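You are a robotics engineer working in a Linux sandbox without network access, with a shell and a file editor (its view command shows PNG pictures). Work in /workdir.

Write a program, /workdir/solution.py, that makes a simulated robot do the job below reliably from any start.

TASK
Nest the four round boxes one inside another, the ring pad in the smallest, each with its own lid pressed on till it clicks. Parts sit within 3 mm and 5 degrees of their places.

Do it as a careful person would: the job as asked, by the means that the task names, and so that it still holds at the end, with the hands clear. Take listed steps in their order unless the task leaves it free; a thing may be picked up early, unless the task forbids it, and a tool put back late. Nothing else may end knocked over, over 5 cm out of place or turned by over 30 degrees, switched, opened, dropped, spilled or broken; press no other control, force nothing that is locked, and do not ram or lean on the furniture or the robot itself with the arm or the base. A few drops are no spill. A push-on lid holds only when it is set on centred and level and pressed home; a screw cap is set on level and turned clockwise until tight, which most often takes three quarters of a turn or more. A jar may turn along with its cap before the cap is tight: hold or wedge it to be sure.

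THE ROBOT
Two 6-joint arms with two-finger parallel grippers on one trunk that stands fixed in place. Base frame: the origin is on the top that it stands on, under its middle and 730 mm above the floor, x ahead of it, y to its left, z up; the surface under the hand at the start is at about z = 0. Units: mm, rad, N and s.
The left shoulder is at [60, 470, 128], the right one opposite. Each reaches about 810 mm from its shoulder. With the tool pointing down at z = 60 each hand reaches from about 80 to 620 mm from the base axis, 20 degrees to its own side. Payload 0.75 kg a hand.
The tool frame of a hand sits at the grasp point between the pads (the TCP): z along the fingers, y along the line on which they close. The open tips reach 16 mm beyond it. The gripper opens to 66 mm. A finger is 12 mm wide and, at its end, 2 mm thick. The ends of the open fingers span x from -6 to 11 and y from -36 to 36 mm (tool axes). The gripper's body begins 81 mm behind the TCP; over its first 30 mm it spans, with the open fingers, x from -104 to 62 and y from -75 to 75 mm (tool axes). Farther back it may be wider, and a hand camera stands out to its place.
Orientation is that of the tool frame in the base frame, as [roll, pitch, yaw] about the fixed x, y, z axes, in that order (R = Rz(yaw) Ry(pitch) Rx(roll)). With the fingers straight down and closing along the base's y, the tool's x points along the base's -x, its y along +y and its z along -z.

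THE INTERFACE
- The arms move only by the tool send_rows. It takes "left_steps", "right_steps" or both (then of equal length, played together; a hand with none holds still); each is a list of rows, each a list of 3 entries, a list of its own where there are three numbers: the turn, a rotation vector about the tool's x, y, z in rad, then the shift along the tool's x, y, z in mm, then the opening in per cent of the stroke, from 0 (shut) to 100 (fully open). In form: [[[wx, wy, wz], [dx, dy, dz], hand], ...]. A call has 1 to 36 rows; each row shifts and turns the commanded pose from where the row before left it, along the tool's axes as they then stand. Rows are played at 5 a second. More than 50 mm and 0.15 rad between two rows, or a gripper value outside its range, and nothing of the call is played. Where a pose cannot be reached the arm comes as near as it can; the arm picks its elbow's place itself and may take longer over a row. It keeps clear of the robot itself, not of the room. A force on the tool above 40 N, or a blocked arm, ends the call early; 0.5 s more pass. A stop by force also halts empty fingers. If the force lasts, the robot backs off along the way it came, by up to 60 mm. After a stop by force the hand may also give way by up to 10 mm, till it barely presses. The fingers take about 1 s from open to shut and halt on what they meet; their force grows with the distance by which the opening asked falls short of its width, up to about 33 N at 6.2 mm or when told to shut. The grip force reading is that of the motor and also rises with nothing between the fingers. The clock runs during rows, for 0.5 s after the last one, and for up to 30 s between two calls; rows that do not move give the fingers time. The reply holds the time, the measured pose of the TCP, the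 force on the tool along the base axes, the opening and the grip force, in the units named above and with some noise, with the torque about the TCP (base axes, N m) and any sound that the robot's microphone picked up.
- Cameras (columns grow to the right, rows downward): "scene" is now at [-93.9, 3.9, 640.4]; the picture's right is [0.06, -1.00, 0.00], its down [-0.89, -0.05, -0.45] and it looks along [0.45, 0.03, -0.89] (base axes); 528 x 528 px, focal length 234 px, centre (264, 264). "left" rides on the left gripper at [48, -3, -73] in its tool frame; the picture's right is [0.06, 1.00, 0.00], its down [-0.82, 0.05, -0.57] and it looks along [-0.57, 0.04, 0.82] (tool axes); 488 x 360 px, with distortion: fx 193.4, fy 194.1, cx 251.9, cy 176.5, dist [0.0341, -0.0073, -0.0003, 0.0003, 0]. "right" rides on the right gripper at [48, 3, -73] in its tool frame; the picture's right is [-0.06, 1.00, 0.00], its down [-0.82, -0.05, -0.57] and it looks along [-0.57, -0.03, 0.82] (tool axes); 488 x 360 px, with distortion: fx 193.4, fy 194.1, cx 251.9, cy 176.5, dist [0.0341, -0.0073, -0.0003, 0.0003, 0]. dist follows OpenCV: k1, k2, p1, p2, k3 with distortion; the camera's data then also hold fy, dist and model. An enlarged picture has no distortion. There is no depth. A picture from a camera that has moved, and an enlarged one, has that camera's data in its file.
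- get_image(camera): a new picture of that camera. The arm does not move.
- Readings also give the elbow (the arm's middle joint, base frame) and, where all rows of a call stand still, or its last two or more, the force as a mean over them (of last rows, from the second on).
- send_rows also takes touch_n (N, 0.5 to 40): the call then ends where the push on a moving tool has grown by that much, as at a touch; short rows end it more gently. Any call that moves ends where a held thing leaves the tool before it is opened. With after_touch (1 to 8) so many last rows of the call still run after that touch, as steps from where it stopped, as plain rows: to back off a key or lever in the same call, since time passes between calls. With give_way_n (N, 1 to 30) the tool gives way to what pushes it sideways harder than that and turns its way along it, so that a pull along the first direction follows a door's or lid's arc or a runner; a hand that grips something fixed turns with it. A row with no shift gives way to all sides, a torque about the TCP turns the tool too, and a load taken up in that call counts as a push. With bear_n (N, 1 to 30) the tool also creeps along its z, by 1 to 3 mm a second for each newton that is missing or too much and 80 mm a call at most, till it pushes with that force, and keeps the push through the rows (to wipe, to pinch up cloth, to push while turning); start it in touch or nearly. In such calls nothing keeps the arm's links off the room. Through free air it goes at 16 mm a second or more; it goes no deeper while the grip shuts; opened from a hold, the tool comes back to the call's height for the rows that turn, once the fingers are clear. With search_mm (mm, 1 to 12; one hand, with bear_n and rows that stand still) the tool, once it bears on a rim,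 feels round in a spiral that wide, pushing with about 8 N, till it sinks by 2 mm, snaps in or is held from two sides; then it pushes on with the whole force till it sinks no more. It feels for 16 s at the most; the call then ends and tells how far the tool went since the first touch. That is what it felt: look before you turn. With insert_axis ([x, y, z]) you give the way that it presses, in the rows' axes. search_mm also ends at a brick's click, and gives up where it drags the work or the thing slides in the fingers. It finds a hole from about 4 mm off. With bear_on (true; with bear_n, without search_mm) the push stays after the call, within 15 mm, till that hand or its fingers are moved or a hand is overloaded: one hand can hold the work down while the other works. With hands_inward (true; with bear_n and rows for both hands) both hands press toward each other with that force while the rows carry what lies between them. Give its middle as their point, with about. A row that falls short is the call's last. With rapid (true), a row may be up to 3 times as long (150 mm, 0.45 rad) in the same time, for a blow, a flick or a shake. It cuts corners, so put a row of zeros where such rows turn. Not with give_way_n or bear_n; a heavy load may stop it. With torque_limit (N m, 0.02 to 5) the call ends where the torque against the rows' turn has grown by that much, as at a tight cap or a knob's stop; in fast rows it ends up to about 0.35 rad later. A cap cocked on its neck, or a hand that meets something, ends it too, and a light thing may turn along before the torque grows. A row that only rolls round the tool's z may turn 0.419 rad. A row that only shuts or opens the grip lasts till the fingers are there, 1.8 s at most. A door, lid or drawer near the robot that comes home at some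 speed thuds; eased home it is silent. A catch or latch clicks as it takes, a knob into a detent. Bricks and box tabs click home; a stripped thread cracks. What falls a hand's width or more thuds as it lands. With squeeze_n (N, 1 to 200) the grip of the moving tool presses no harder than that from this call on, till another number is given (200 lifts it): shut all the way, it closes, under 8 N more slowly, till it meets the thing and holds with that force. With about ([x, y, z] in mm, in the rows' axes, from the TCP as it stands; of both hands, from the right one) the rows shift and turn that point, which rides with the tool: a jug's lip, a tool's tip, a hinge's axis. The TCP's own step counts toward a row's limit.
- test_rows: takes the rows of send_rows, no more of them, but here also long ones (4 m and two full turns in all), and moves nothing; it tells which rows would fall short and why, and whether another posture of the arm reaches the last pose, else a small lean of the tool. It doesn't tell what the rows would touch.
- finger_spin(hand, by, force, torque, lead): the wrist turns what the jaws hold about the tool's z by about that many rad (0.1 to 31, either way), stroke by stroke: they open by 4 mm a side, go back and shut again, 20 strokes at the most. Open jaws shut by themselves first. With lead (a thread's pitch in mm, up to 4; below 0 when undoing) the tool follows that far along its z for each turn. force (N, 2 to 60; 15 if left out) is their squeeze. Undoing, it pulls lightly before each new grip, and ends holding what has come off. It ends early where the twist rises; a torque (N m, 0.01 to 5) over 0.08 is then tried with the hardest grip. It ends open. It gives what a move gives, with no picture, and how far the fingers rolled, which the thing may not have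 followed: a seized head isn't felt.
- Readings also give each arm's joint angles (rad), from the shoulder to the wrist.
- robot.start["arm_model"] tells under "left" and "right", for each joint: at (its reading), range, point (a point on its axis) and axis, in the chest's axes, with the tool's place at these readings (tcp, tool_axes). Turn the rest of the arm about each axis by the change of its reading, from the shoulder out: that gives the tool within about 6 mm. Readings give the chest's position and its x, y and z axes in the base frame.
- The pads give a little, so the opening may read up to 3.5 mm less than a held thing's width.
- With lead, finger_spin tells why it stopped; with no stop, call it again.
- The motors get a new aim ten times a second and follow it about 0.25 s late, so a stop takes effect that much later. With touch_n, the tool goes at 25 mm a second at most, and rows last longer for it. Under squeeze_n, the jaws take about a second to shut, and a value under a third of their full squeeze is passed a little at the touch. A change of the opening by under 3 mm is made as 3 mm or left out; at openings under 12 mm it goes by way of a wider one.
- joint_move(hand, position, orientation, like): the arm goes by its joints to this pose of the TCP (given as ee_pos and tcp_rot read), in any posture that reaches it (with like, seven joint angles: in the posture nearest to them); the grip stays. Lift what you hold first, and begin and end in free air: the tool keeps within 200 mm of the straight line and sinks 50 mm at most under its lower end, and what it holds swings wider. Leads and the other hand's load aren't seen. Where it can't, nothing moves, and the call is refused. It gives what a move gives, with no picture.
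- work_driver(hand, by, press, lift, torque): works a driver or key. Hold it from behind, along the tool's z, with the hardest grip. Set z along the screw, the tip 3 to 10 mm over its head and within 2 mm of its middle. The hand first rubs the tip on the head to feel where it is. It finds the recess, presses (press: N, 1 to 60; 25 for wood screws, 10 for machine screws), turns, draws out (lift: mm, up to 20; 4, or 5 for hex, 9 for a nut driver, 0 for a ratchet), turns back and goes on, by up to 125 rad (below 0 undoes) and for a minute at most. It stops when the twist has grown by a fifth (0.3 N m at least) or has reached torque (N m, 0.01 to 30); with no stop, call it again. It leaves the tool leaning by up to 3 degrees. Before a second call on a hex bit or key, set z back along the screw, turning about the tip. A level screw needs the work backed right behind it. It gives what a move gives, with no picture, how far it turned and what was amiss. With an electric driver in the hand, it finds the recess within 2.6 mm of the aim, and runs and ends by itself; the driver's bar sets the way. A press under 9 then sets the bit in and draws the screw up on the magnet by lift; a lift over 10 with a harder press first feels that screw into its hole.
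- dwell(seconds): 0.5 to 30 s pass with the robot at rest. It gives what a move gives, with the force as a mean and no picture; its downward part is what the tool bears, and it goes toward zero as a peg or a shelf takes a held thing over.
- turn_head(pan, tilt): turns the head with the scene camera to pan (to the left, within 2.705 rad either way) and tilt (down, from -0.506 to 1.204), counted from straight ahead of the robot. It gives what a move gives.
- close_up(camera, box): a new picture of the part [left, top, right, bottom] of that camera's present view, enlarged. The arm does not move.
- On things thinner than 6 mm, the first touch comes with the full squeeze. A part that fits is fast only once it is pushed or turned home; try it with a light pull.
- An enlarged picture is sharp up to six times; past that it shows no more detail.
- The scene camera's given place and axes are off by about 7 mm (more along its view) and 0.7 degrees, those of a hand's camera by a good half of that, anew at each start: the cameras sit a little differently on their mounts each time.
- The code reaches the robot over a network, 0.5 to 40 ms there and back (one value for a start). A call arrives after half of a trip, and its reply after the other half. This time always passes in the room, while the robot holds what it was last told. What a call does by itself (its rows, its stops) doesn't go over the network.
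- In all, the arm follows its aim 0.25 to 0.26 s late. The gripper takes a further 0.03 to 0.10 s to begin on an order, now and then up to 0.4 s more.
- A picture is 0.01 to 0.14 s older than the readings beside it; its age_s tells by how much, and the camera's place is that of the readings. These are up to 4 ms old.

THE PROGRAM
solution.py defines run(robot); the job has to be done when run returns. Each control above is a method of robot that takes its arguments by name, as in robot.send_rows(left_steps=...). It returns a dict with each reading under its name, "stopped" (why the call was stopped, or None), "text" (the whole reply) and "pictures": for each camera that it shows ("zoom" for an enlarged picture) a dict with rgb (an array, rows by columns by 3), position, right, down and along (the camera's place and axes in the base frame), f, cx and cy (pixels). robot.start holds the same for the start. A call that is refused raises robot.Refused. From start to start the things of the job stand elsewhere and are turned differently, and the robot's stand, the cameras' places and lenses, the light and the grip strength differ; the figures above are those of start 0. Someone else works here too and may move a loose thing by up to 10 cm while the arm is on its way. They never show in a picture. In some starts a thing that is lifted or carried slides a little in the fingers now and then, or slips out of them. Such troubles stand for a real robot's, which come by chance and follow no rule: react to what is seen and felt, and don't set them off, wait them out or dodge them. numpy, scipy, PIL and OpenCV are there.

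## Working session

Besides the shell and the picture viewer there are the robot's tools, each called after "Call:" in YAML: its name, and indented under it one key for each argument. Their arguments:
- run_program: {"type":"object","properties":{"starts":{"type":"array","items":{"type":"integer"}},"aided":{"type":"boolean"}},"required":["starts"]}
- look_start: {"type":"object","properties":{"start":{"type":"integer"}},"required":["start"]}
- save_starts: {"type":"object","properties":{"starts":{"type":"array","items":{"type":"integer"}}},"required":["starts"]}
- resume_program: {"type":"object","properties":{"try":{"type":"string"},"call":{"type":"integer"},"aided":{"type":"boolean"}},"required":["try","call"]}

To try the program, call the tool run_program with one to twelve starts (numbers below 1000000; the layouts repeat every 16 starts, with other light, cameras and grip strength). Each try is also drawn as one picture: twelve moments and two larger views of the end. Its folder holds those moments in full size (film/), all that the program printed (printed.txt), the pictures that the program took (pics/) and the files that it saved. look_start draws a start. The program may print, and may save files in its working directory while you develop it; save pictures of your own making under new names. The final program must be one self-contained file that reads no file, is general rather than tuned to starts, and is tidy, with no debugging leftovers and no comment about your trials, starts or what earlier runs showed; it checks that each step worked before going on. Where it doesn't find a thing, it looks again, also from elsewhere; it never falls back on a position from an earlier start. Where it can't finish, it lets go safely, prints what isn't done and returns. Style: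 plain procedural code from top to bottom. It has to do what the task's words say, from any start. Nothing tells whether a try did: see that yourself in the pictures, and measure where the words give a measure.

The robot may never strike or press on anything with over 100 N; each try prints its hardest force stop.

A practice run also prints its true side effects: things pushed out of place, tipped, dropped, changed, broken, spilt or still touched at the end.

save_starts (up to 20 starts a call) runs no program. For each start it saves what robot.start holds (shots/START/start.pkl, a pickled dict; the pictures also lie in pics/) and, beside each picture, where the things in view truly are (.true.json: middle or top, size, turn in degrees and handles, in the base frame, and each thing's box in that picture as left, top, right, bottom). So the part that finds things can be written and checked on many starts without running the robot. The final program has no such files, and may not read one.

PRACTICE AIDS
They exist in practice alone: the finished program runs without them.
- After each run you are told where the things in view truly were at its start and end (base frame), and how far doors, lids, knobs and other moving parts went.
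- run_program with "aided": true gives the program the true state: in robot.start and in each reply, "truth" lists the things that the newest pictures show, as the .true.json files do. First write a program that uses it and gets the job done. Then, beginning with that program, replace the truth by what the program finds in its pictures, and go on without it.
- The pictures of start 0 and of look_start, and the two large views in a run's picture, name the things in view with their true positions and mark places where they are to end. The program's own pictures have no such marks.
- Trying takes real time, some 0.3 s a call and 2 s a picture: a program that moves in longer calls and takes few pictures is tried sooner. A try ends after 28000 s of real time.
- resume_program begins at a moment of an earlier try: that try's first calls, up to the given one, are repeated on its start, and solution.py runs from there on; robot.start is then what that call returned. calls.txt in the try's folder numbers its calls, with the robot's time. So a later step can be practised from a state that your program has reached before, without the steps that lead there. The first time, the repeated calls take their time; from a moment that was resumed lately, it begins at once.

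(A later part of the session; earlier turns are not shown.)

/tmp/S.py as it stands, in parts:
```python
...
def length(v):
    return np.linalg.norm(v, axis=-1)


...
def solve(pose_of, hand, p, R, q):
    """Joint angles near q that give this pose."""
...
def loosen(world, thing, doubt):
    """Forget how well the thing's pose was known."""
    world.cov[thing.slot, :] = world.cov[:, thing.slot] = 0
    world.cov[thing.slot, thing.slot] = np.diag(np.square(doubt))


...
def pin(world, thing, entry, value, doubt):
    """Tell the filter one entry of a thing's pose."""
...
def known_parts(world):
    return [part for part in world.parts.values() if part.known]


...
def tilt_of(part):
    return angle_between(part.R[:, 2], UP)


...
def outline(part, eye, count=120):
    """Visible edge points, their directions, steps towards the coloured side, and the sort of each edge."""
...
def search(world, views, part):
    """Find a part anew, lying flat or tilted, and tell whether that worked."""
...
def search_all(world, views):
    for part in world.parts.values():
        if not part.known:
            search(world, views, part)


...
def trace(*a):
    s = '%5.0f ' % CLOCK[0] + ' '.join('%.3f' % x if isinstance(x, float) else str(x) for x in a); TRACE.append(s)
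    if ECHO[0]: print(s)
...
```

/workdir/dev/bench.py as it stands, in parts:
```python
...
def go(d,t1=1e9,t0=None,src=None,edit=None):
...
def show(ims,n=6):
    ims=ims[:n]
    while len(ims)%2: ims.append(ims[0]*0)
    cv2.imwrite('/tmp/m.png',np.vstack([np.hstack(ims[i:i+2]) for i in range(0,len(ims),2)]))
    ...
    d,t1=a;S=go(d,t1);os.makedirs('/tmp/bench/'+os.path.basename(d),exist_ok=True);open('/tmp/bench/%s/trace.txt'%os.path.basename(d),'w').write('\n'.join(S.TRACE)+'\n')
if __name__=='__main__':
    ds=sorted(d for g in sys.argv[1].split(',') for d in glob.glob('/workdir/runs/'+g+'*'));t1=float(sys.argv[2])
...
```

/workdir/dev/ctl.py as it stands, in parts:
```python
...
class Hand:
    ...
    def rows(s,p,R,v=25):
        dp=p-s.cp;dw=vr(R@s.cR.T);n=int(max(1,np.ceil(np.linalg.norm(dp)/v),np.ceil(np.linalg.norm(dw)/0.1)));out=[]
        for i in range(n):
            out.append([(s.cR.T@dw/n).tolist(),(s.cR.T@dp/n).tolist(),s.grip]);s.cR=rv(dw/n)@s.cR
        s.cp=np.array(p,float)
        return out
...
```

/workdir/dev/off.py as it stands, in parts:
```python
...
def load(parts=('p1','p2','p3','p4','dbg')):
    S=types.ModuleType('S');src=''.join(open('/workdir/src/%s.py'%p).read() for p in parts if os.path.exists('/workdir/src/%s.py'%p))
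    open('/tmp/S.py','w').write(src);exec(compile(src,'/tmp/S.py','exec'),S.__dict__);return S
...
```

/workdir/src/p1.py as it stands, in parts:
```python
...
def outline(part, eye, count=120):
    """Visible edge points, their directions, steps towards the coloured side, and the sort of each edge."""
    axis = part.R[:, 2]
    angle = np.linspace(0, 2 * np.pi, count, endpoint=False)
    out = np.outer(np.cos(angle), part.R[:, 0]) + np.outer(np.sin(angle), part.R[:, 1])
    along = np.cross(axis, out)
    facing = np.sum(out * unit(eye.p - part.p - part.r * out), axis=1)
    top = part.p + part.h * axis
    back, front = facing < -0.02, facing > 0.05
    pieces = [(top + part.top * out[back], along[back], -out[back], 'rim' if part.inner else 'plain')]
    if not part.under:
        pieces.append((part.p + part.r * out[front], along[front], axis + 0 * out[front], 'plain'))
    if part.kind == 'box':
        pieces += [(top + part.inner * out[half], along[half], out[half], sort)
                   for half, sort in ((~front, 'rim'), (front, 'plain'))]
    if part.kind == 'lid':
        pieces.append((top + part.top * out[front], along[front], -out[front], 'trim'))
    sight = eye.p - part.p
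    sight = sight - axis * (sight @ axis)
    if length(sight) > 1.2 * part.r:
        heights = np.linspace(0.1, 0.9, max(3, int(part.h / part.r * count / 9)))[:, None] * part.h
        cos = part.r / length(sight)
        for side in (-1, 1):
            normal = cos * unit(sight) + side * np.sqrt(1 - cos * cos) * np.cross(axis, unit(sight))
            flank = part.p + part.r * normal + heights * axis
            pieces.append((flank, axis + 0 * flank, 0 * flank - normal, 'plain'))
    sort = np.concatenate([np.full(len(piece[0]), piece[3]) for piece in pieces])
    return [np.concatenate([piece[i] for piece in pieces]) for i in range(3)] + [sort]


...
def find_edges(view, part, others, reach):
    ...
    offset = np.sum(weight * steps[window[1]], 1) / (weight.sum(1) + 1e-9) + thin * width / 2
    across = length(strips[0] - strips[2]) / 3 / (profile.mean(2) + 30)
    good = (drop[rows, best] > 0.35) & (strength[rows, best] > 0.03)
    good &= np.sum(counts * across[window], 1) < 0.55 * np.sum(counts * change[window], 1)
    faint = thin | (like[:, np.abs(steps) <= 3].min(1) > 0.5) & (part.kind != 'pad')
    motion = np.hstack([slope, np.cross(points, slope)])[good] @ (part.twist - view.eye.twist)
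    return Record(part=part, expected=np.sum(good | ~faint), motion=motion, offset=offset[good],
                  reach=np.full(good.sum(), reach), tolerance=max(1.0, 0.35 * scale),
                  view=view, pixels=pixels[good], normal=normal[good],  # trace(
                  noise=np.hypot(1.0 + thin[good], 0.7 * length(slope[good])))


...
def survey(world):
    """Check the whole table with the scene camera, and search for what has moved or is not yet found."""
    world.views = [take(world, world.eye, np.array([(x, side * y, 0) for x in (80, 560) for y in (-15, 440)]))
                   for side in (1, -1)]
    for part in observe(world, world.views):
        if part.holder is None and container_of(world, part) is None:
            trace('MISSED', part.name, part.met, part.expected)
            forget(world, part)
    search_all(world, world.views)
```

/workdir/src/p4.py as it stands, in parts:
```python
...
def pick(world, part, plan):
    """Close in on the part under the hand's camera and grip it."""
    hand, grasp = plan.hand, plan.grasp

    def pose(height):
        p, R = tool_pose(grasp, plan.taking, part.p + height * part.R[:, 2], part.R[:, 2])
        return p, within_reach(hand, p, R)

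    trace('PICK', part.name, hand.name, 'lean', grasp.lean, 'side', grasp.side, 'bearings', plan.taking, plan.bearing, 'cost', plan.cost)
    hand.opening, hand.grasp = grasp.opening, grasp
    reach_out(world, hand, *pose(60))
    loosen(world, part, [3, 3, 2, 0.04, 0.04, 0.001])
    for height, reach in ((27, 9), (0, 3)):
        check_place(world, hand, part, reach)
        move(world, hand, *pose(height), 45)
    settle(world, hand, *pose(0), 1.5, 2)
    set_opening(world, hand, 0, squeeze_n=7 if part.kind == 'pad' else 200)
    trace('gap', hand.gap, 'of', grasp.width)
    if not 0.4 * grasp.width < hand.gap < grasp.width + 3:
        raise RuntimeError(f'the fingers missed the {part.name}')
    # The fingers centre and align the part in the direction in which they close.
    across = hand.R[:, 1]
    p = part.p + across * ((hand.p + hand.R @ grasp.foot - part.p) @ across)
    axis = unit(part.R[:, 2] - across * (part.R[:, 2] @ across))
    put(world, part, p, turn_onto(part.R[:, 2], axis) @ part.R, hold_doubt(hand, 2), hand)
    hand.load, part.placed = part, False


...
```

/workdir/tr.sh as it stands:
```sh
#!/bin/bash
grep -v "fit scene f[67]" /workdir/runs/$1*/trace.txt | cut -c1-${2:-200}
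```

View /tmp/m.png

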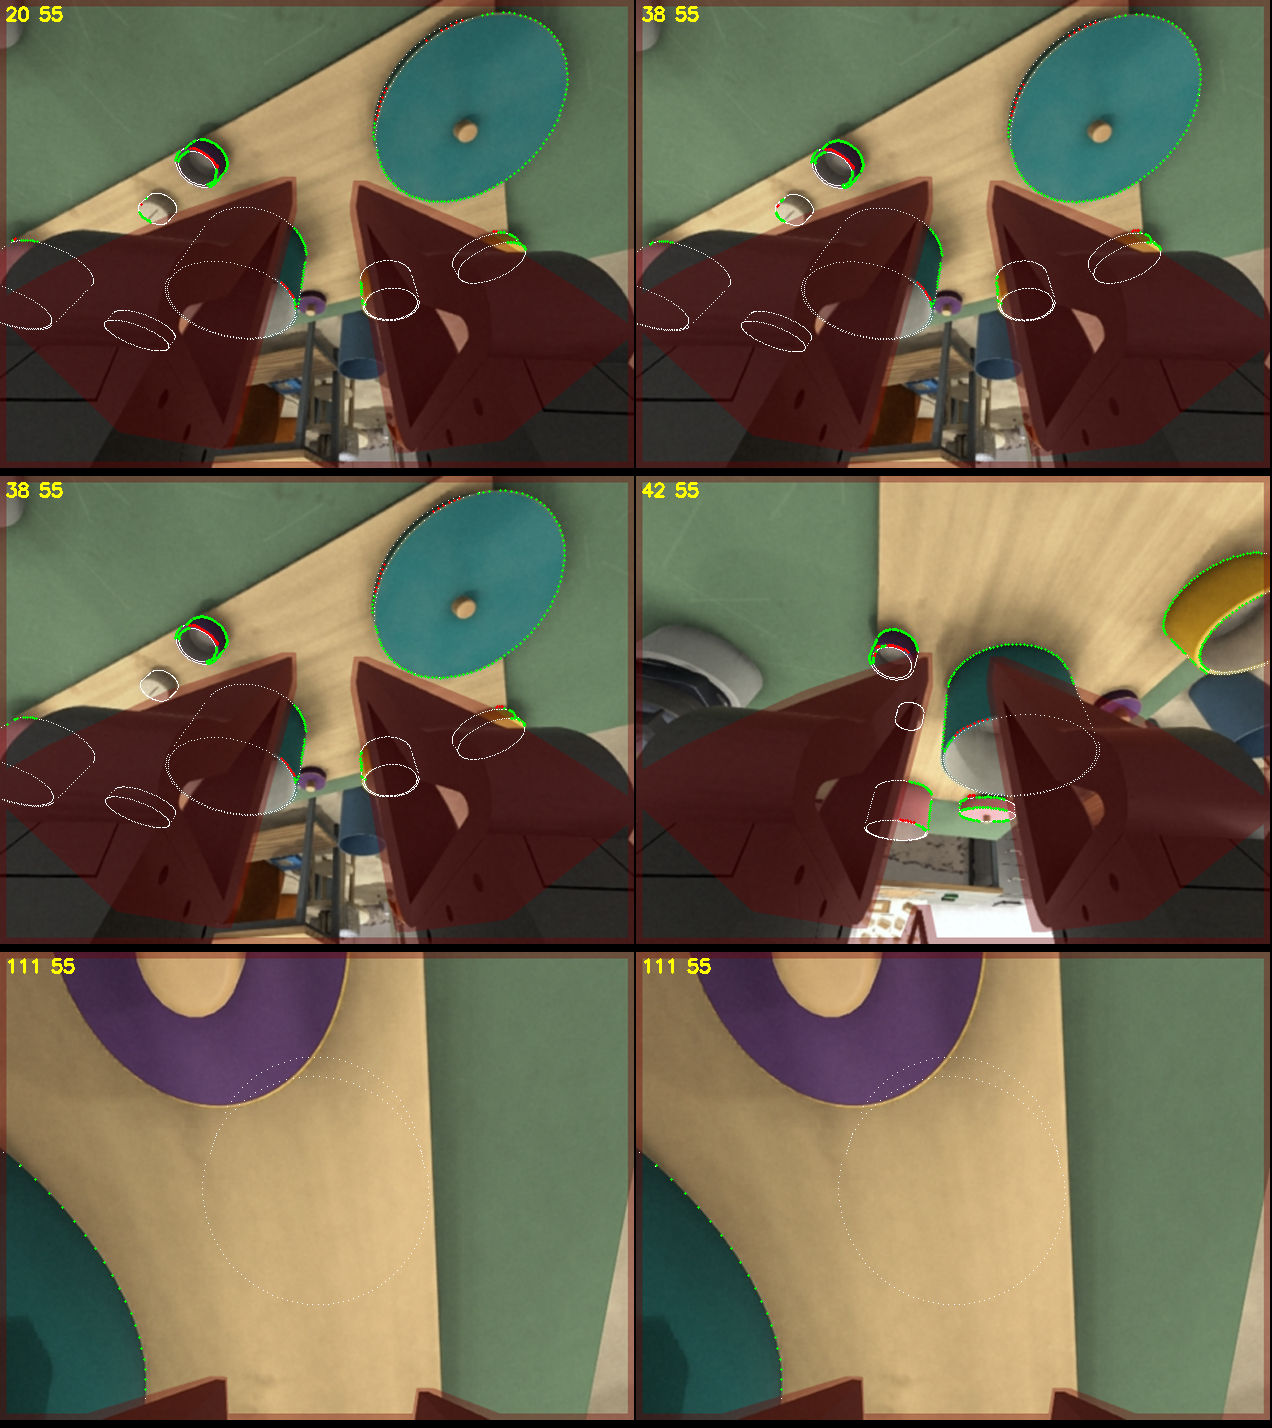

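```bash
cd /workdir; ./tr.sh 018_start55 170 | awk '$1>=225 && $1<=320' | grep -v "   fit" | cut -c1-160; ./tr.sh 018_start52 170 | awk '$1>=190 && $1<=208' | grep -v "   fit" | cut -c1-160;  ./tr.sh 018_start48 170 | awk '$1>=228 && $1<=242' | grep -v "   fit" | cut -c1-160
```

```text
  228    move r [ 328.6 -452.   184.2] short [ 1.5  0.9 -0.3] [ 0.9  6.1 -4.6  2.5 -0.2  3.5] F [-1.   0.4 -4.4] st 384
  235    move l [161.5 -41.2 126.3] short [ 2.3 -1.  -1.8] [-5.2  8.7 -9.6  3.3  2.6 -4.3] F [ 1.1 -8.   0.7] st 564
  235    pink box 186/198 [219.45 -39.77  10.44] axis [11.  5.]
  237    move l [163.4 -40.8  91.7] short [ 0.6 -0.8  1.2] [-2.3 -0.4 -3.5  3.7 -0.3 -5.8] F [-1.1  5.5 -2.1] st 552
  237    pink box 178/195 [219.39 -39.67  10.54] axis [11.  6.]
  240    move l [163.2 -40.7  66.2] short [ 0.5 -0.9 -0.1] [-1.2  2.  -3.1  1.5 -1.5 -2.1] F [ 1.3 -5.  -0.2] st 544
  241 gap 2.500 of 2.750
  243    move l [163.2 -39.7  95. ] short [-0.  -1.   1.2] [-0.2  2.3 -8.2  1.7  4.2  1.5] F [-0.4  5.4 -5.5] st 552
  243    pink box 90/97 [219.23 -39.35  38.57] axis [16.  1.] held [-1.9  56.36 55.7 ] [1. 7.]
  248    move l [295.5  39.1 180. ] short [0.2 0.1 1.7] [  0.4   4.1 -12.5  -1.8  11.7  -0.7] F [ 10.3 -22.6   7. ] st 560
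  248    pink box 153/157 [349.14  55.46 124.97] axis [-1.  4.] held [-2.06 56.05 55.17] [2. 8.]
  248    teal box 219/220 [346.24  55.32   9.02] axis [ 1. -0.]
  252    move l [296.2  41.8 144.9] short [ 0.7 -2.   2.2] [ 0.2  1.3 -9.6  0.8  0.2  4.5] F [-5.7 10.9 -7.9] st 545
  252    pink box 152/160 [349.86  59.03  90.14] axis [ 3. -7.] held [-2.01 56.12 55.17] [2. 8.]
  252    teal box 190/193 [346.24  55.28   9.01] axis [ 2. -1.]
  256    move l [300.1  40.8  87.5] short [0.8 0.3 1.3] [-0.3 -5.3  4.5 -3.3 -5.4  0.6] F [ 0.3 -2.2 -0.6] st 523
  256    pink box 97/111 [353.58  57.84  32.92] axis [ 6. -2.] held [-2.18 55.9  54.78] [4. 9.]
  256    teal box 149/153 [346.15  55.29   9.02] axis [ 3. -1.]
  258    move l [300.3  40.9  72.5] short [ 0.6  0.2 -1.2] [ 0.2  0.9  2.4 -3.7 -4.1  1.7] F [-1.5  1.9 -0.9] st 518
  258    pink box 99/107 [354.05  57.97  17.95] axis [2. 0.] held [-2.12 56.08 54.84] [4. 8.]
  258    teal box 131/136 [346.1   55.32   9.06] axis [ 3. -1.]
  260    move l [300.3  41.9  70.2] short [ 0.5 -0.9  0.3] [ 0.7  1.3 -3.2 -1.8 -0.7  1.3] F [-2.4  7.5 -3.2] st 517
  262    move l [300.3  39.8  67.3] short [ 0.5  1.2 -2.3] [-1.8  1.1  6.  -0.6 -4.6 -2.1] F [-1.   1.2  2.2] st 516
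  264    move l [301.4  40.7  70.4] short [-0.7  0.3  0.1] [ 1.1 -1.5  2.3 -0.5  0.2  3.4] F [ 3.5 -6.6 -1.8] st 517
  266    move l [301.2  39.7  67.2] short [-0.4  1.3 -2.3] [ 0.1  2.4  3.9 -1.5  0.5  1.8] F [ 1.4 -3.   2.3] st 516
  268    move l [301.   40.7  71.1] short [-0.3  0.3 -0.6] [ 0.5  1.2  0.  -0.8  1.5  0.9] F [  6.2 -10.1   0.2] st 517
  270    move l [300.4  41.6  67.4] short [ 0.3 -0.5 -2.5] [-0.7  6.8 -3.1  1.5 -0.8 -3.6] F [ 0.9 -0.1 -0.2] st 516
  274    move l [301.   42.2 108. ] short [-0.1 -0.4 -0.5] [ 0.4  3.4 -4.   0.2  2.8  1.8] F [-2.8  7.2 -5.8] st 529
  274    pink box 176/216 [353.21  56.25  12.63] axis [2. 2.]
  274    teal box 27/170 [346.26  55.94   9.08] axis [ 3. -1.]
  274 RESULT pink box [6.95 0.31 0.55] 0.002
  274 MISSED teal box 25 122
  274 STEP the pink box in the teal one 1
  274 CHECKPOINT nest_open_box_pink_1 call 164
  281    move l [331.3 452.  185.1] short [-1.2 -0.7 -1.1] [ 3.2  0.   3.6 -0.5  0.9  0.3] F [ 2.1  0.8 -1.9] st 384
  281 STEP the yellow box in the pink one 0
  281 CHECKPOINT nest_open_box_yellow_0 call 169
  281 PICK yellow box left lean 0.000 side -1 bearings -0.548 -0.952 cost 2.491
  286    move l [460.2 182.1 103.8] short [-0.3 -0.3 -1.6] [ 0.  -1.6  8.2  2.  -9.6  0.3] F [-10.3   9.4  -5.4] st 528
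  286    yellow box 202/212 [479.38 214.01   8.3 ] axis [ 4. -1.]
  289    move l [459.5 181.7  68.7] short [ 0.2 -0.4  0.4] [ 0.7  1.1 -3.3 -0.7  2.1 -2. ] F [-3.1  2.4 -2. ] st 518
  289    yellow box 193/202 [479.23 214.14   8.41] axis [ 5. -1.]
  292    move l [460.9 180.5  42. ] short [-1.4  1.   0.2] [-0.3 -3.1  4.9  1.   2.2 -2.5] F [ 5.  -3.9  0.5] st 511
  293    move l [460.4 180.7  42.2] short [-1.   0.8  0.1] [-0.5 -2.1  3.6  1.   1.5 -2.6] F [14.1 -9.8  1.1] st 511
  295 gap 2.200 of 2.650
  297    move l [460.5 181.1  70.3] short [ 0.3 -0.7  1.8] [ 0.5 -1.7 -3.5  0.6  2.   0.8] F [-5.7  4.2 -6.4] st 519
  297    yellow box 247/278 [481.34 213.49  36.7 ] axis [ 6. -5.] held [-0.97 38.54 33.71] [-6. -1.]
  303    move l [327.3  36.4 157.9] short [-1.5  0.3  1.2] [ 1.  -3.4  1.9  3.1  2.6  3.9] F [  9.2 -16.5   7.4] st 564
  303    yellow box 199/220 [360.37  56.8  123.74] axis [-19.  17.] held [-2.06 38.57 34.07] [18. -3.]
  303    pink box 215/272 [354.14  56.01  11.69] axis [-2.  0.]
  306    move l [325.7  37.7 106.4] short [ 0.4  0.5 -0.2] [-0.8  2.6 -3.8 -1.   4.9  1.2] F [-1.6  2.  -0.6] st 547
  306    yellow box 190/208 [358.14  58.67  71.98] axis [-0.  2.] held [-2.   38.69 34.09] [16. -3.]
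  306    pink box 165/187 [353.95  56.04  11.75] axis [-2.  1.]
  309    move l [329.3  40.9  71.6] short [-0.6 -0.6 -0.5] [ 1.8  0.1  1.6 -0.3 -2.8 -0.1] F [ 1.2 -3.5  0.5] st 534
  309    yellow box 143/158 [361.49  62.16  37.41] axis [2. 0.] held [-1.96 38.61 34.08] [16. -1.]
  309    pink box 156/194 [353.91  56.07  11.72] axis [-1.  0.]
  312    move l [328.6  40.5  52.3] short [ 0.1 -0.1  1.6] [ 0.5 -2.5 -1.2 -1.4  1.8  1.9] F [-2.   4.  -2.1] st 530
  312    yellow box 134/153 [361.06  61.69  17.98] axis [0. 1.] held [-2.08 38.68 34.14] [19. -2.]
  312    pink box 115/128 [353.83  56.15  11.75] axis [-0.  0.]
  314    move l [329.   39.8  49. ] short [-0.4  0.6 -1.5] [-0.2  1.6  2.4  0.5 -0.6 -0.1] F [ 1.8 -1.7  1.6] st 528
  318    move l [328.1  40.3  89.3] short [ 0.7 -0.5 -0.3] [-0.1  3.1 -4.5 -1.3  1.  -4.5] F [ 2.8 -4.4 -1.8] st 540
  318    yellow box 240/257 [360.3   57.56  14.83] axis [5. 1.]
  318    pink box 13/193 [353.95  56.75  11.75] axis [-0.  0.]
  318 RESULT yellow box [6.35 0.82 0.08] 0.005
  318 STEP the purple box in the middle of the yellow one 0
  318 CHECKPOINT centre_closed_box_purple_0 call 198
  318 PICK purple lid left lean 0.000 side 0 bearings -1.203 -0.941 cost 0.257
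  192    move l [332.   25.4 163.9] short [-0.2 -0.5 -3.7] [ 0.9  7.5 -0.6 -0.3  0.3  0.1] F [-1.1  2.3 -2.2] st 574
  192    yellow box 327/351 [305.38  -2.52 129.84] axis [-17.  30.] held [ -0.91 -38.58  33.81] [ 4. 19.]
  192    pink box 235/325 [307.49   0.82  12.5 ] axis [0. 1.]
  196    move l [330.9  23.8 104.9] short [-0.  -0.2  2.4] [ 0.4 -3.5 -2.  -0.4  1.9  0.8] F [-0.4  1.9 -2.1] st 559
  196    yellow box 312/340 [303.56  -2.21  70.34] axis [ 2. -4.] held [ -0.88 -38.5   33.83] [ 3. 18.]
  196    pink box 220/242 [307.52   0.79  12.5 ] axis [0. 1.]
  199    move l [327.6  20.7  70.3] short [0.5 0.3 1.7] [-1.2 -5.   3.1  0.3 -2.3  0.2] F [ 3.8 -7.5  1.7] st 548
  199    yellow box 250/269 [300.52  -5.51  35.78] axis [ 0. -5.] held [ -0.91 -38.43  33.83] [ 4. 16.]
  199    pink box 226/248 [307.5    0.85  12.53] axis [1. 1.]
  201    move l [328.6  21.5  54.1] short [-0.5 -0.4  0.8] [ 1.5 -1.7  0.4 -0.6 -0.2  0.6] F [ 0.6 -0.7 -0.3] st 544
  201    yellow box 222/247 [301.52  -4.82  19.72] axis [-1. -2.] held [ -0.97 -38.32  33.76] [ 5. 14.]
  201    pink box 172/200 [307.5    0.85  12.55] axis [1. 1.]
  204    move l [328.8  21.2  49.9] short [-0.8 -0.1 -1.6] [ 2.6  0.7  4.1 -3.2 -3.8  1.5] F [-2.7  3.3  1. ] st 542
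  208    move l [328.4  20.7  86.2] short [ 0.1 -0.   3.5] [-0.3 -4.5 -3.7  0.7  4.8  1.3] F [ 2.4 -3.8 -3.8] st 554
  208    yellow box 294/301 [298.64  -8.07  15.68] axis [-4.  2.]
  208    pink box 247/286 [308.6    1.26  12.54] axis [1. 1.]
  208 RESULT yellow box [-9.95 -9.32  0.14] 0.005
  208 STEP the yellow box in the pink one 1
  208 CHECKPOINT nest_open_box_yellow_1 call 138
  208 PICK yellow box left lean 0.000 side 1 bearings -0.846 -0.821 cost 4.288
  230    move l [226.7  -7.4 103.8] short [ 0.8 -0.7  1.3] [-1.3  2.  -7.7  0.6  4.3 -0.3] F [ 0.5 -1.5  0. ] st 542
  230    yellow box 133/151 [262.41   7.33  71.14] axis [ 1. -2.] held [-0.23 38.63 32.33] [-2. -8.]
  230    pink box 103/113 [258.11   4.33  12.26] axis [1. 0.]
  233    move l [231.   -6.5  67.2] short [-0.3 -0.1  2.8] [-0.5 -5.9  0.9  2.7  0.5 -2. ] F [  4.3 -10.3  -0.1] st 530
  233    yellow box 117/139 [266.42   8.36  34.5 ] axis [ 0. -4.] held [-0.2  38.57 32.35] [-2. -6.]
  233    pink box 78/99 [258.1    4.49  12.3 ] axis [1. 0.]
  236    move l [230.8  -7.4  51.4] short [0.  0.9 1.5] [-1.  -3.2  0.3  1.1  4.7 -1. ] F [ 2.1 -7.7  1.1] st 525
  236    yellow box 112/139 [266.39   7.29  18.78] axis [-3.  2.] held [-0.29 38.62 32.35] [-1. -7.]
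  236    pink box 49/60 [257.96   4.53  12.3 ] axis [1. 0.]
  238    move l [230.6  -7.   48.4] short [ 0.1  0.6 -1.9] [-1.   3.1  1.1  1.1 -0.  -1.2] F [-3.9 12.9 -3.1] st 523
  242    move l [230.8  -7.7  87.7] short [0.  0.3 0.6] [-1.5 -1.3  0.2  3.   1.1  0.2] F [ 3.4 -5.3 -2.3] st 535
  242    yellow box 163/178 [267.95   0.82  15.68] axis [4. 2.]
  242    pink box 78/151 [257.32   4.52  12.3 ] axis [ 1. -0.]
  242 RESULT yellow box [10.63 -3.7   0.38] 0.004
  242 STEP the yellow box in the pink one 1
  242 CHECKPOINT nest_open_box_yellow_1 call 156
  242 PICK yellow box left lean 0.000 side -1 bearings -1.939 -1.170 cost 5.109
```

```bash
cd /workdir; cat > dev/calls.py <<'E'
import sys,glob,pickle,numpy as np
d=glob.glob('/workdir/runs/'+sys.argv[1]+'*')[0];L=pickle.load(open(d+'/log.pkl','rb'))
for i,e in enumerate(L):
    r=e['r']
    if e['call']=='send_rows' and float(sys.argv[2])<=r['time']<=float(sys.argv[3]):
        h='left' if 'left_steps' in e['kw'] else 'right';rows=e['kw'][h+'_steps']
        print(i,r['time'],h[0],len(rows),'op %.1f'%(rows[-1][2]*.66),r[h+'_ee_pos'],r[h+'_tcp_rot'],'gap',r[h+'_finger_gap'],r[h+'_grasp_force'],'F',r[h+'_ft_force'],r[h+'_moment'])
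E
python3 dev/calls.py 018_start48 235 243; python3 dev/calls.py 018_start52 200 209; python3 dev/calls.py 018_start55 268 275;  python3 dev/calls.py 018_start55 311 319; cd dev; python3 - <<'E'
import bench
from bench import *
bench.HAND=True
ims=[]
for r,a,b in(('48',236,242.2),('52',201,208.2),('55',312,318.2)):
    S=go('/workdir/runs/018_start'+r,b,a);ims+=[S.ims[0],S.ims[-1]]
show(ims)
E
```

```text
147 235.7 l 8 op 0.0 [231.1, -5.6, 67.3] [3.14, -0.019, 1.93] gap 1.6 32.0 F [2.1, -7.7, 1.1] [0.13, 0.02, -0.04]
150 237.9 l 8 op 0.0 [230.9, -5.3, 64.3] [3.141, -0.018, 1.93] gap 1.6 32.1 F [-3.9, 12.9, -3.1] [-0.46, -0.04, -0.02]
151 239.2 l 3 op 12.6 [231.2, -5.7, 64.2] [3.141, -0.016, 1.93] gap 12.5 0.0 F [2.5, -7.2, 3.4] [0.42, 0.1, -0.02]
152 241.9 l 11 op 12.6 [230.9, -5.9, 103.6] [3.138, -0.016, 1.928] gap 12.5 0.1 F [3.4, -5.3, -2.3] [-0.12, 0.05, -0.02]
129 201.3 l 8 op 0.0 [334.1, 31.1, 65.8] [3.072, -0.054, 2.311] gap 1.5 32.7 F [0.6, -0.7, -0.3] [0.07, 0.13, 0.0]
132 203.6 l 8 op 0.0 [334.3, 30.9, 61.6] [3.077, -0.053, 2.311] gap 1.5 32.9 F [-2.7, 3.3, 1.0] [0.0, -0.15, -0.02]
133 204.9 l 3 op 12.6 [334.0, 30.4, 61.3] [3.077, -0.049, 2.309] gap 12.4 0.1 F [4.5, -6.8, 3.3] [0.32, 0.23, 0.01]
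134 207.9 l 11 op 12.6 [333.9, 30.0, 97.8] [3.075, -0.052, 2.312] gap 12.4 0.0 F [2.4, -3.8, -3.8] [-0.25, -0.24, -0.03]
157 268.3 l 7 op 0.0 [301.2, 28.7, 82.3] [3.072, 0.012, 1.838] gap 2.2 28.7 F [6.2, -10.1, 0.2] [0.22, 0.32, 0.04]
158 270.5 l 8 op 0.0 [300.6, 29.5, 78.7] [3.07, 0.012, 1.84] gap 2.2 29.4 F [0.9, -0.1, -0.2] [0.27, 0.08, 0.01]
159 271.8 l 3 op 12.8 [301.1, 29.7, 78.8] [3.07, 0.012, 1.84] gap 12.2 0.1 F [0.3, -0.7, 0.5] [0.15, 0.03, 0.0]
160 274.5 l 11 op 12.8 [301.1, 30.3, 119.4] [3.068, 0.014, 1.845] gap 12.2 0.0 F [-2.8, 7.2, -5.8] [-0.16, 0.03, 0.0]
189 311.9 l 9 op 0.0 [329.7, 28.8, 63.7] [3.088, 0.011, 2.113] gap 1.8 29.1 F [-2.0, 4.0, -2.1] [-0.25, -0.23, -0.03]
192 314.1 l 8 op 0.0 [329.9, 28.1, 60.5] [3.087, 0.014, 2.113] gap 1.8 29.1 F [1.8, -1.7, 1.6] [0.19, 0.05, 0.03]
193 315.5 l 3 op 12.6 [329.8, 28.1, 60.5] [3.088, 0.014, 2.115] gap 13.0 0.0 F [2.4, -3.5, 1.8] [0.27, 0.03, 0.0]
194 318.2 l 11 op 12.6 [329.1, 28.8, 100.8] [3.088, 0.014, 2.126] gap 13.0 0.1 F [2.8, -4.4, -1.8] [0.26, 0.23, 0.01]
```

View /tmp/m.png

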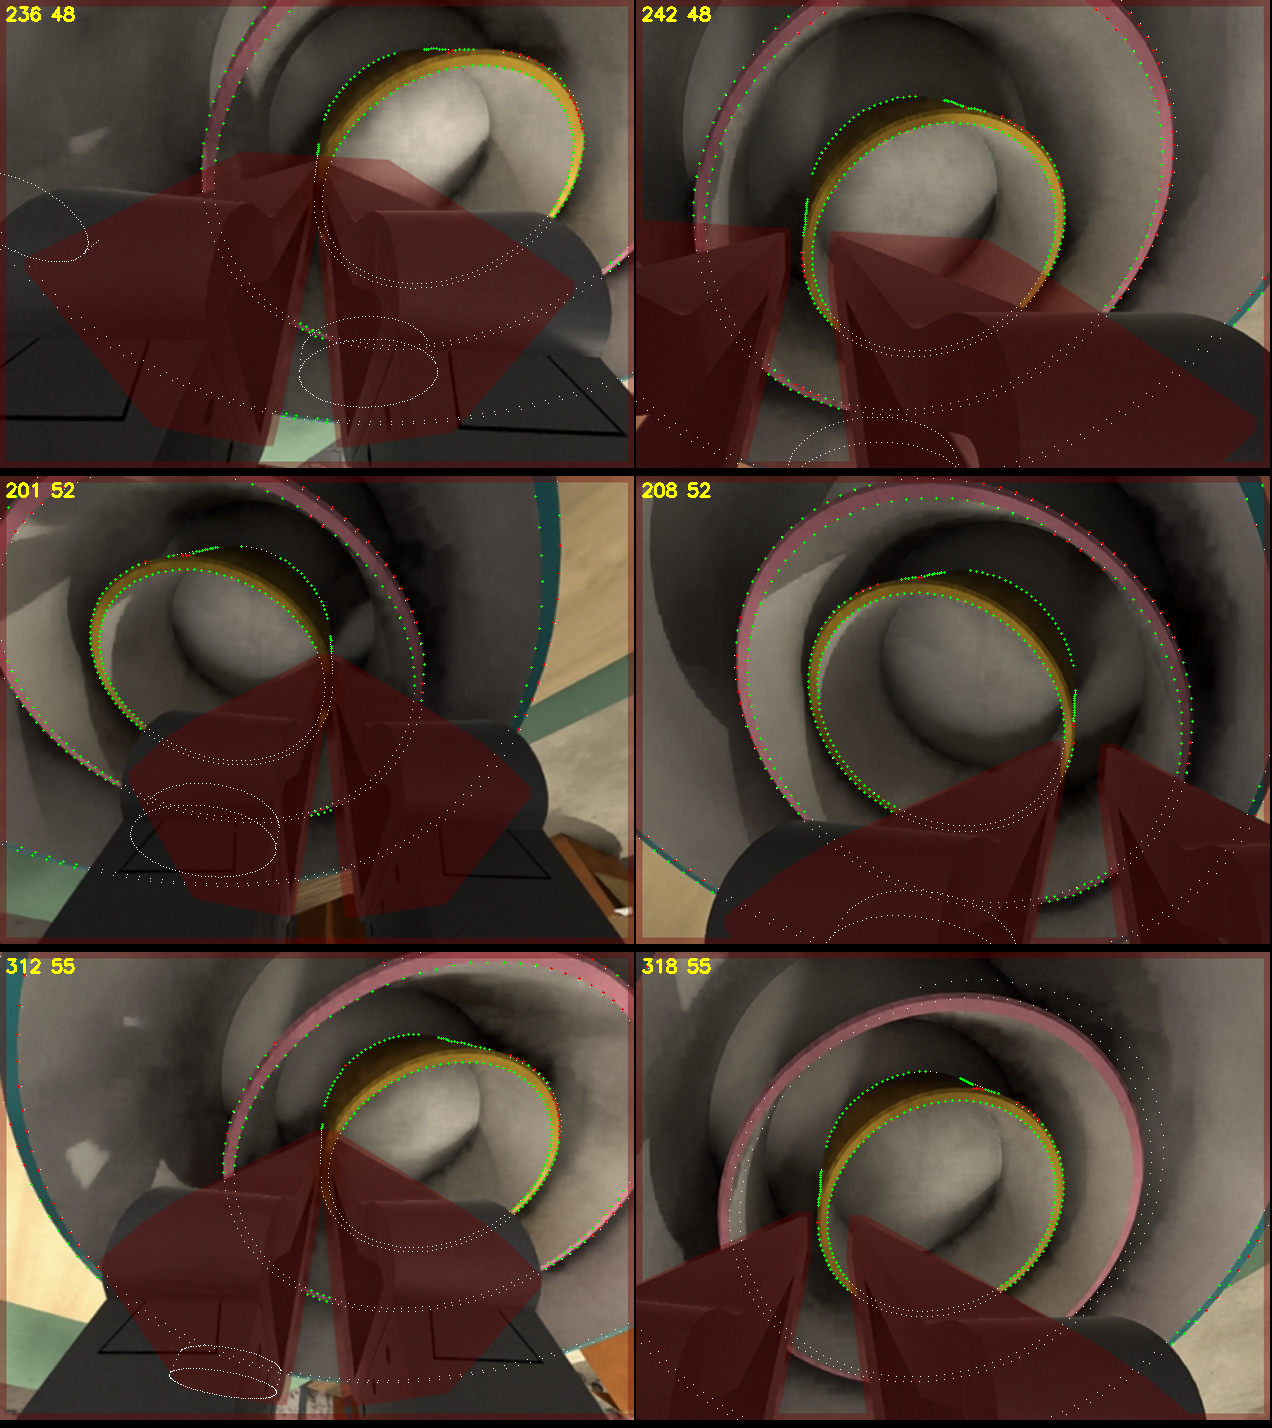

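```bash
cd /workdir/dev; cat > stat.py <<'E'
"""stat.py DIRGLOB : met ratios per part and camera, z at pick"""
import sys,glob,re,collections,numpy as np
R=collections.defaultdict(list);Z=collections.defaultdict(list);H=collections.defaultdict(list);Q=collections.defaultdict(list)
for f in sorted(g for a in sys.argv[1:] for g in glob.glob(a+'/trace.txt')):
    lines=open(f).read().splitlines();run=f.split('/')[-2][-2:];part=None;n=0
    for i,l in enumerate(lines):
        w=l.split()
        if w[1]=='STEP':
            for j in range(i-1,0,-1):
                if 'fit scene' in lines[j] and lines[j].count(':')>1:
                    for k,a,b in re.findall(r'(\w+):(\d+)/(\d+)',lines[j]):
                        if int(b)>=40 and not any('CLOSED '+{'pul':'purple','yel':'yellow','pil':'pink'}.get(k,'x') in x for x in lines[:i]): R['scene',k].append(int(a)/int(b))
                    break
                if ' move' in lines[j]: break
        if w[1]=='PICK': part=w[2]+' '+w[3];n=0;closed=any('CLOSED '+part in x for x in lines[:i])
        m=re.match(r' *\d+ +(\w+ \w+) (\d+)/(\d+) \[([^\]]*)\] axis \[([^\]]*)\](.*)',l)
        if m:
            nm=m[1]+(' closed' if any('CLOSED '+m[1] in x for x in lines[:i]) else '');p=np.array(m[4].split(),float)
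            if int(m[3])>=40: R['held' if 'held' in m[6] else 'hand',nm].append(int(m[2])/int(m[3]))
            if m[1]==part:
                n+=1
                if n==2 and 'held' not in m[6]: Z[nm].append(p[2])
        if w[1] in('RESULT','CLOSED'): Q[w[1],w[2],w[3]].append(np.array(re.search(r'\[(.*)\]',l)[1].split(),float)[2])
        if w[1] in('DIVERGED','TROUBLE','MISSED'): print(run,l[:110])
for k in sorted(R): print(k,len(R[k]),np.percentile(R[k],[0,5,25,50]).round(2))
for k in sorted(Z): print('z',k,np.round(Z[k],1),'median %.2f'%np.median(Z[k]))
for k in sorted(Q): print(k,np.round(Q[k],1))
E
mv stat.py st.py; python3 st.py '../runs/017_start3[347]' '../runs/018_start4*' '../runs/018_start5[1-6]' | grep -v "MISSED purple lid"
```

```text
48    76 TROUBLE the purple lid is not where it should be
48    91 TROUBLE the purple lid is not where it should be
53   327 TROUBLE the pink lid is not where it should be
55    20 TROUBLE the left camera does not show the parts as the scene camera does
55   111 TROUBLE the purple lid is not where it should be
55   274 MISSED teal box 25 122
('hand', 'grey pad') 31 [0.47 0.8  0.88 0.95]
('hand', 'pink box') 120 [0.07 0.68 0.84 0.89]
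('hand', 'pink lid') 29 [0.   0.9  0.97 0.99]
('hand', 'pink lid closed') 27 [0.88 0.9  0.94 1.  ]
('hand', 'purple box') 66 [0.88 0.95 0.98 0.99]
('hand', 'purple lid') 33 [0.   0.41 0.69 0.74]
('hand', 'purple lid closed') 57 [0.47 0.58 0.62 0.75]
('hand', 'teal box') 95 [0.16 0.88 0.95 0.98]
('hand', 'teal lid') 27 [0.8  0.84 0.93 0.99]
('hand', 'yellow box') 122 [0.72 0.83 0.9  0.92]
('hand', 'yellow lid') 27 [0.66 0.76 0.88 0.93]
('hand', 'yellow lid closed') 27 [0.86 0.86 0.91 0.93]
('held', 'grey pad') 40 [0.63 0.68 0.73 0.83]
('held', 'pink box') 51 [0.81 0.88 0.92 0.96]
('held', 'pink lid') 36 [0.84 0.85 0.88 0.89]
('held', 'pink lid closed') 9 [0.86 0.88 0.93 0.95]
('held', 'purple lid') 40 [0.59 0.62 0.72 0.79]
('held', 'purple lid closed') 59 [0.56 0.63 0.78 0.83]
('held', 'teal lid') 36 [0.64 0.69 0.81 0.87]
('held', 'yellow box') 62 [0.81 0.84 0.88 0.91]
('held', 'yellow lid') 36 [0.78 0.85 0.87 0.9 ]
('held', 'yellow lid closed') 9 [0.81 0.82 0.88 0.88]
('scene', 'grp') 11 [0.63 0.63 0.8  0.85]
('scene', 'pib') 83 [0.45 0.69 0.81 0.88]
('scene', 'pil') 72 [0.8  0.87 0.9  0.91]
('scene', 'pub') 18 [0.6  0.63 0.83 0.95]
('scene', 'pul') 14 [0.66 0.67 0.76 0.82]
('scene', 'teb') 102 [0.56 0.97 0.99 1.  ]
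('scene', 'tel') 111 [0.84 0.86 0.88 0.89]
('scene', 'yeb') 61 [0.38 0.63 0.9  0.93]
('scene', 'yel') 70 [0.86 0.87 0.91 0.93]
z grey pad [10.  10.9  9.6  9.6  9.9 10.  10.6  9.6  9.7 10.8] median 9.94
z pink box [10.3  9.3 10.1 10.1 10.4  9.8 10.9 10.6  8.9 10.5 10.4] median 10.34
z pink lid [9.  9.  8.9 9.6 8.8 9.7 9.5 8.9 8.  9. ] median 8.98
z pink lid closed [67.3 67.5 67.2 67.8 67.4 68.  67.9 67.  68. ] median 67.53
z purple lid [7.4 7.6 7.8 8.1 8.9 6.6 7.3 5.5 7.1 6.1] median 7.38
z purple lid closed [24.7 34.6 24.5 34.6 23.8 33.8 34.7 34.7 34.7 34.8 34.3 23.9 23.3 24.1
 24.  24.4 24.1 24.4 35. ] median 24.68
z teal lid [ 9.4 10.   9.6  9.2  9.8 10.6  9.4  9.2 10.7] median 9.56
z yellow box [ 8.   9.1 10.6  9.   9.2 15.8 10.1  8.8 15.8  9.   9.   8.4 10.4 11.6] median 9.16
z yellow lid [ 7.8  8.   8.7  5.8  6.7  8.8  8.3  7.5 10.5] median 8.03
z yellow lid closed [50.5 50.3 49.9 50.3 50.4 50.6 50.5 49.5 50.6] median 50.38
('CLOSED', 'pink', 'lid') [-0.2 -0.  -0.6 -0.5 -0.6 -0.1 -0.6 -0.4 -0.2]
('CLOSED', 'purple', 'lid') [-1.8 -1.8 -2.1 -1.5 -1.7 -1.1 -2.2 -2.  -0.2 -2. ]
('CLOSED', 'teal', 'lid') [-0.8 -0.8 -0.5 -0.6 -0.5 -0.7 -0.8 -0.6 -0.3]
('CLOSED', 'yellow', 'lid') [-0.4 -0.2 -0.8 -0.7 -0.7 -0.5 -0.4 -0.7 -0.4]
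('RESULT', 'grey', 'pad') [-0.   5.2  0.2 -0.3 -1.5 -0.3 -0.3 -0.1 -0.  -0.4 -0. ]
('RESULT', 'pink', 'box') [0.6 1.  0.4 0.3 0.8 0.7 1.2 0.1 0.6 0.3]
('RESULT', 'pink', 'lid') [0.6 0.4 0.4 0.3 0.2 0.3 0.5 0.1 0.4]
('RESULT', 'purple', 'lid') [ 1.1  0.6  0.4  0.5  0.6  0.6  0.8  0.6  0.8  0.5  0.8  0.8  0.5  0.6
  0.4  0.6  0.2 -0.   0.5]
('RESULT', 'yellow', 'box') [0.1 0.3 0.1 0.4 0.5 0.3 0.1 0.3 0.3 0.2 0.1 0.4]
('RESULT', 'yellow', 'lid') [-0.1 -0.  -0.6 -0.3 -0.2 -0.2 -0.  -0.5 -0.1]
```

```bash
cd /workdir/dev; cat > shape.py <<'E'
"""regress shape corrections from hand views with flat parts pinned on the board"""
import bench
from bench import *
import multiprocessing as mp,collections
def edit(s):
    a="    sort = np.concatenate([np.full(len(piece[0]), piece[3]) for piece in pieces])\n"
    assert a in s; s=s.replace(a,a+"    outline.last = np.concatenate([np.full(len(piece[0]), piece[3]) for piece in pieces])\n")
    a="view=view, pixels=pixels[good]"
    s=s.replace(a,"pts=points[good], slope=slope[good], sort=sort[good], thin=thin[good], pose=(part.p, part.R), "+a)
    a="    loosen(world, part, [3, 3, 2, 0.04, 0.04, 0.001])\n"
    assert a in s; s=s.replace(a,"    flat = tilt_of(part) < 0.035 and abs(part.p[2] - part.under - 9) < 4\n"+a+"    if flat: pinflat(world, part)\n")
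    a="    search_all(world, world.views)\n"
    assert a in s; s=s.replace(a,a+"    for part in known_parts(world):\n        if tilt_of(part) < 0.035 and abs(part.p[2] - part.under - 9) < 2.6: pinflat(world, part)\n")
    s+='''
def pinflat(world, part):
    for entry, value, doubt in ((2, 9 + part.under, 0.02), (3, 0, 0.0005), (4, 0, 0.0005)): pin(world, part, entry, value, doubt)
DATA=[]
_tf=trace_fit
def trace_fit(world, views, parts, found, step):
    _tf(world, views, parts, found, step)
    for e in found:
        part=e.part
        if e.view.eye.name=='scene' or e.view.f[0]<300 or len(e.offset)<50 or part.met<.5*part.expected: continue
        p,R=e.pose;loc=(e.pts-p)@R;rad=length(loc[:,:2]);out=(loc*[1,1,0]/rad[:,None])@R.T
        so=np.sum(e.slope*out,1);sz=e.slope@R[:,2];top=loc[:,2]>part.h-.01
        inner=top&(np.abs(rad-part.inner)<.01);trim=e.sort=='trim'
        A=np.c_[so*~top,so*(top&~inner&~trim),so*inner,sz*top,so*trim]
        res=e.offset-e.motion@step
        N=np.c_[e.slope,np.cross(e.pts-p,e.slope)]
        flat=part.holder is None and abs(part.p[2]-part.under-9)<.35 and tilt_of(part)<.01
        DATA.append((part.name+('*' if part.under else ''),flat,part.holder is not None,A,N,res,e.noise))
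'''
    return s
def one(d):
    S=go(d,edit=edit);return S.DATA,S.CLOCK[0]
if __name__=='__main__':
    ds=sorted(d for g in sys.argv[1].split(',') for d in glob.glob('/workdir/runs/'+g+'*'))
    R=mp.Pool(2).map(one,ds,1);print([r[1] for r in R]);pickle.dump([x for r in R for x in r[0]],open('/tmp/shape.pkl','wb'))
E
cat > shape2.py <<'E'
import pickle,numpy as np
np.set_printoptions(precision=2,suppress=True,linewidth=200)
D=pickle.load(open('/tmp/shape.pkl','rb'))
print('corrections: foot r, top r, inner r, h, trim r')
for name in sorted({d[0].rstrip('*') for d in D}):
  for label,sel in (('flat',lambda d:d[0]==name and d[1]),('held',lambda d:d[0]==name and d[2]),('all',lambda d:d[0].rstrip('*')==name)):
    V=[d for d in D if sel(d)]
    if not V: continue
    x=np.zeros(5);W=[np.ones(len(d[5])) for d in V]
    for it in range(8):
        H=np.diag(1/np.array([1,1,1,.3,1])**2)*3;g=np.zeros(5);P=[]
        for d,w in zip(V,W):
            _,flat,held,A,N,r,n=d;w=w/n
            prior=np.diag(1/np.array([5,5,.4 if flat else 5,.004 if not held else .05,.004 if not held else .05,.001])**2)
            K=np.linalg.solve((N*w[:,None]).T@(N*w[:,None])+prior,(N*w[:,None]**2).T);P.append(K)
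            M=np.diag(w**2)-(N*w[:,None]**2)@K
            H+=A.T@M@A;g+=A.T@M@r
        x=np.linalg.solve(H,g)
        E=[(lambda e:e-d[4]@(K@e))(d[5]-d[3]@x) for d,K in zip(V,P)]
        W=[1/(1+(e/(.7*d[6]))**2) for e,d in zip(E,V)]
    print('%-11s %-5s n=%3d'%(name,label,len(V)),x,'+-',np.sqrt(np.diag(np.linalg.inv(H))),'mad %.2f -> %.2f'%(np.median(abs(np.concatenate([d[5] for d in V]))),np.median(abs(np.concatenate(E)))))
E
time python3 shape.py 017_start33,017_start34,018_start4,018_start5[1-6]; python3 shape2.py
```

```text
[163.2, 521.5, 98.8, 172.2, 153.1, 179.1, 180.9, 104.0, 36.7]
corrections: foot r, top r, inner r, h, trim r
grey pad    flat  n= 16 [ 0.07  0.03  0.   -0.22  0.  ] +- [0.05 0.05 0.58 0.14 0.58] mad 0.20 -> 0.17
grey pad    held  n= 32 [ 0.22 -0.21  0.   -0.05  0.  ] +- [0.13 0.19 0.58 0.15 0.58] mad 0.29 -> 0.19
grey pad    all   n= 56 [ 0.13  0.02  0.   -0.32  0.  ] +- [0.04 0.04 0.58 0.12 0.58] mad 0.22 -> 0.18
pink box    flat  n= 11 [-0.01 -0.12 -0.    0.    0.  ] +- [0.12 0.11 0.1  0.16 0.58] mad 0.25 -> 0.22
pink box    all   n= 26 [-0.02 -0.08 -0.02 -0.01  0.  ] +- [0.11 0.1  0.1  0.16 0.58] mad 0.26 -> 0.25
pink lid    flat  n=  2 [ 0.   -0.03  0.   -0.    0.  ] +- [0.58 0.16 0.58 0.17 0.58] mad 0.22 -> 0.22
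pink lid    held  n=  3 [0. 0. 0. 0. 0.] +- [0.58 0.55 0.58 0.17 0.58] mad 0.37 -> 0.14
pink lid    all   n=  7 [ 0.    0.04  0.   -0.    0.  ] +- [0.58 0.16 0.58 0.17 0.58] mad 0.27 -> 0.19
purple box  flat  n= 42 [ 0.03  0.   -0.02  0.07  0.  ] +- [0.04 0.03 0.03 0.11 0.58] mad 0.25 -> 0.16
purple box  all   n= 42 [ 0.03  0.   -0.02  0.07  0.  ] +- [0.04 0.03 0.03 0.11 0.58] mad 0.25 -> 0.16
purple lid  flat  n= 10 [ 0.31 -0.12  0.    0.18 -0.02] +- [0.09 0.06 0.58 0.17 0.09] mad 0.34 -> 0.25
purple lid  held  n= 24 [ 0.02 -0.24  0.    0.21 -0.37] +- [0.19 0.2  0.58 0.15 0.2 ] mad 0.35 -> 0.23
purple lid  all   n= 54 [ 0.07 -0.16  0.    0.42 -0.16] +- [0.05 0.05 0.58 0.13 0.06] mad 0.31 -> 0.23
teal box    flat  n=  7 [ 0.   -0.18 -0.   -0.02  0.  ] +- [0.58 0.16 0.15 0.17 0.58] mad 0.31 -> 0.30
teal box    all   n=  7 [ 0.   -0.18 -0.   -0.02  0.  ] +- [0.58 0.16 0.15 0.17 0.58] mad 0.31 -> 0.30
yellow box  flat  n=  8 [ 0.01  0.06  0.04 -0.04  0.  ] +- [0.09 0.08 0.07 0.16 0.58] mad 0.24 -> 0.23
yellow box  held  n=  2 [-0.01  0.04  0.06 -0.01  0.  ] +- [0.33 0.33 0.31 0.17 0.58] mad 0.19 -> 0.20
yellow box  all   n= 20 [ 0.    0.1   0.02 -0.05  0.  ] +- [0.08 0.08 0.07 0.15 0.58] mad 0.24 -> 0.25
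yellow lid  held  n=  4 [ 0.2  -0.07  0.   -0.01 -0.08] +- [0.33 0.34 0.58 0.17 0.34] mad 0.32 -> 0.14
yellow lid  all   n= 10 [ 0.15 -0.14  0.    0.02 -0.02] +- [0.29 0.28 0.58 0.17 0.28] mad 0.27 -> 0.16
real	0m46.900s
user	1m28.689s
sys	0m1.795s
```

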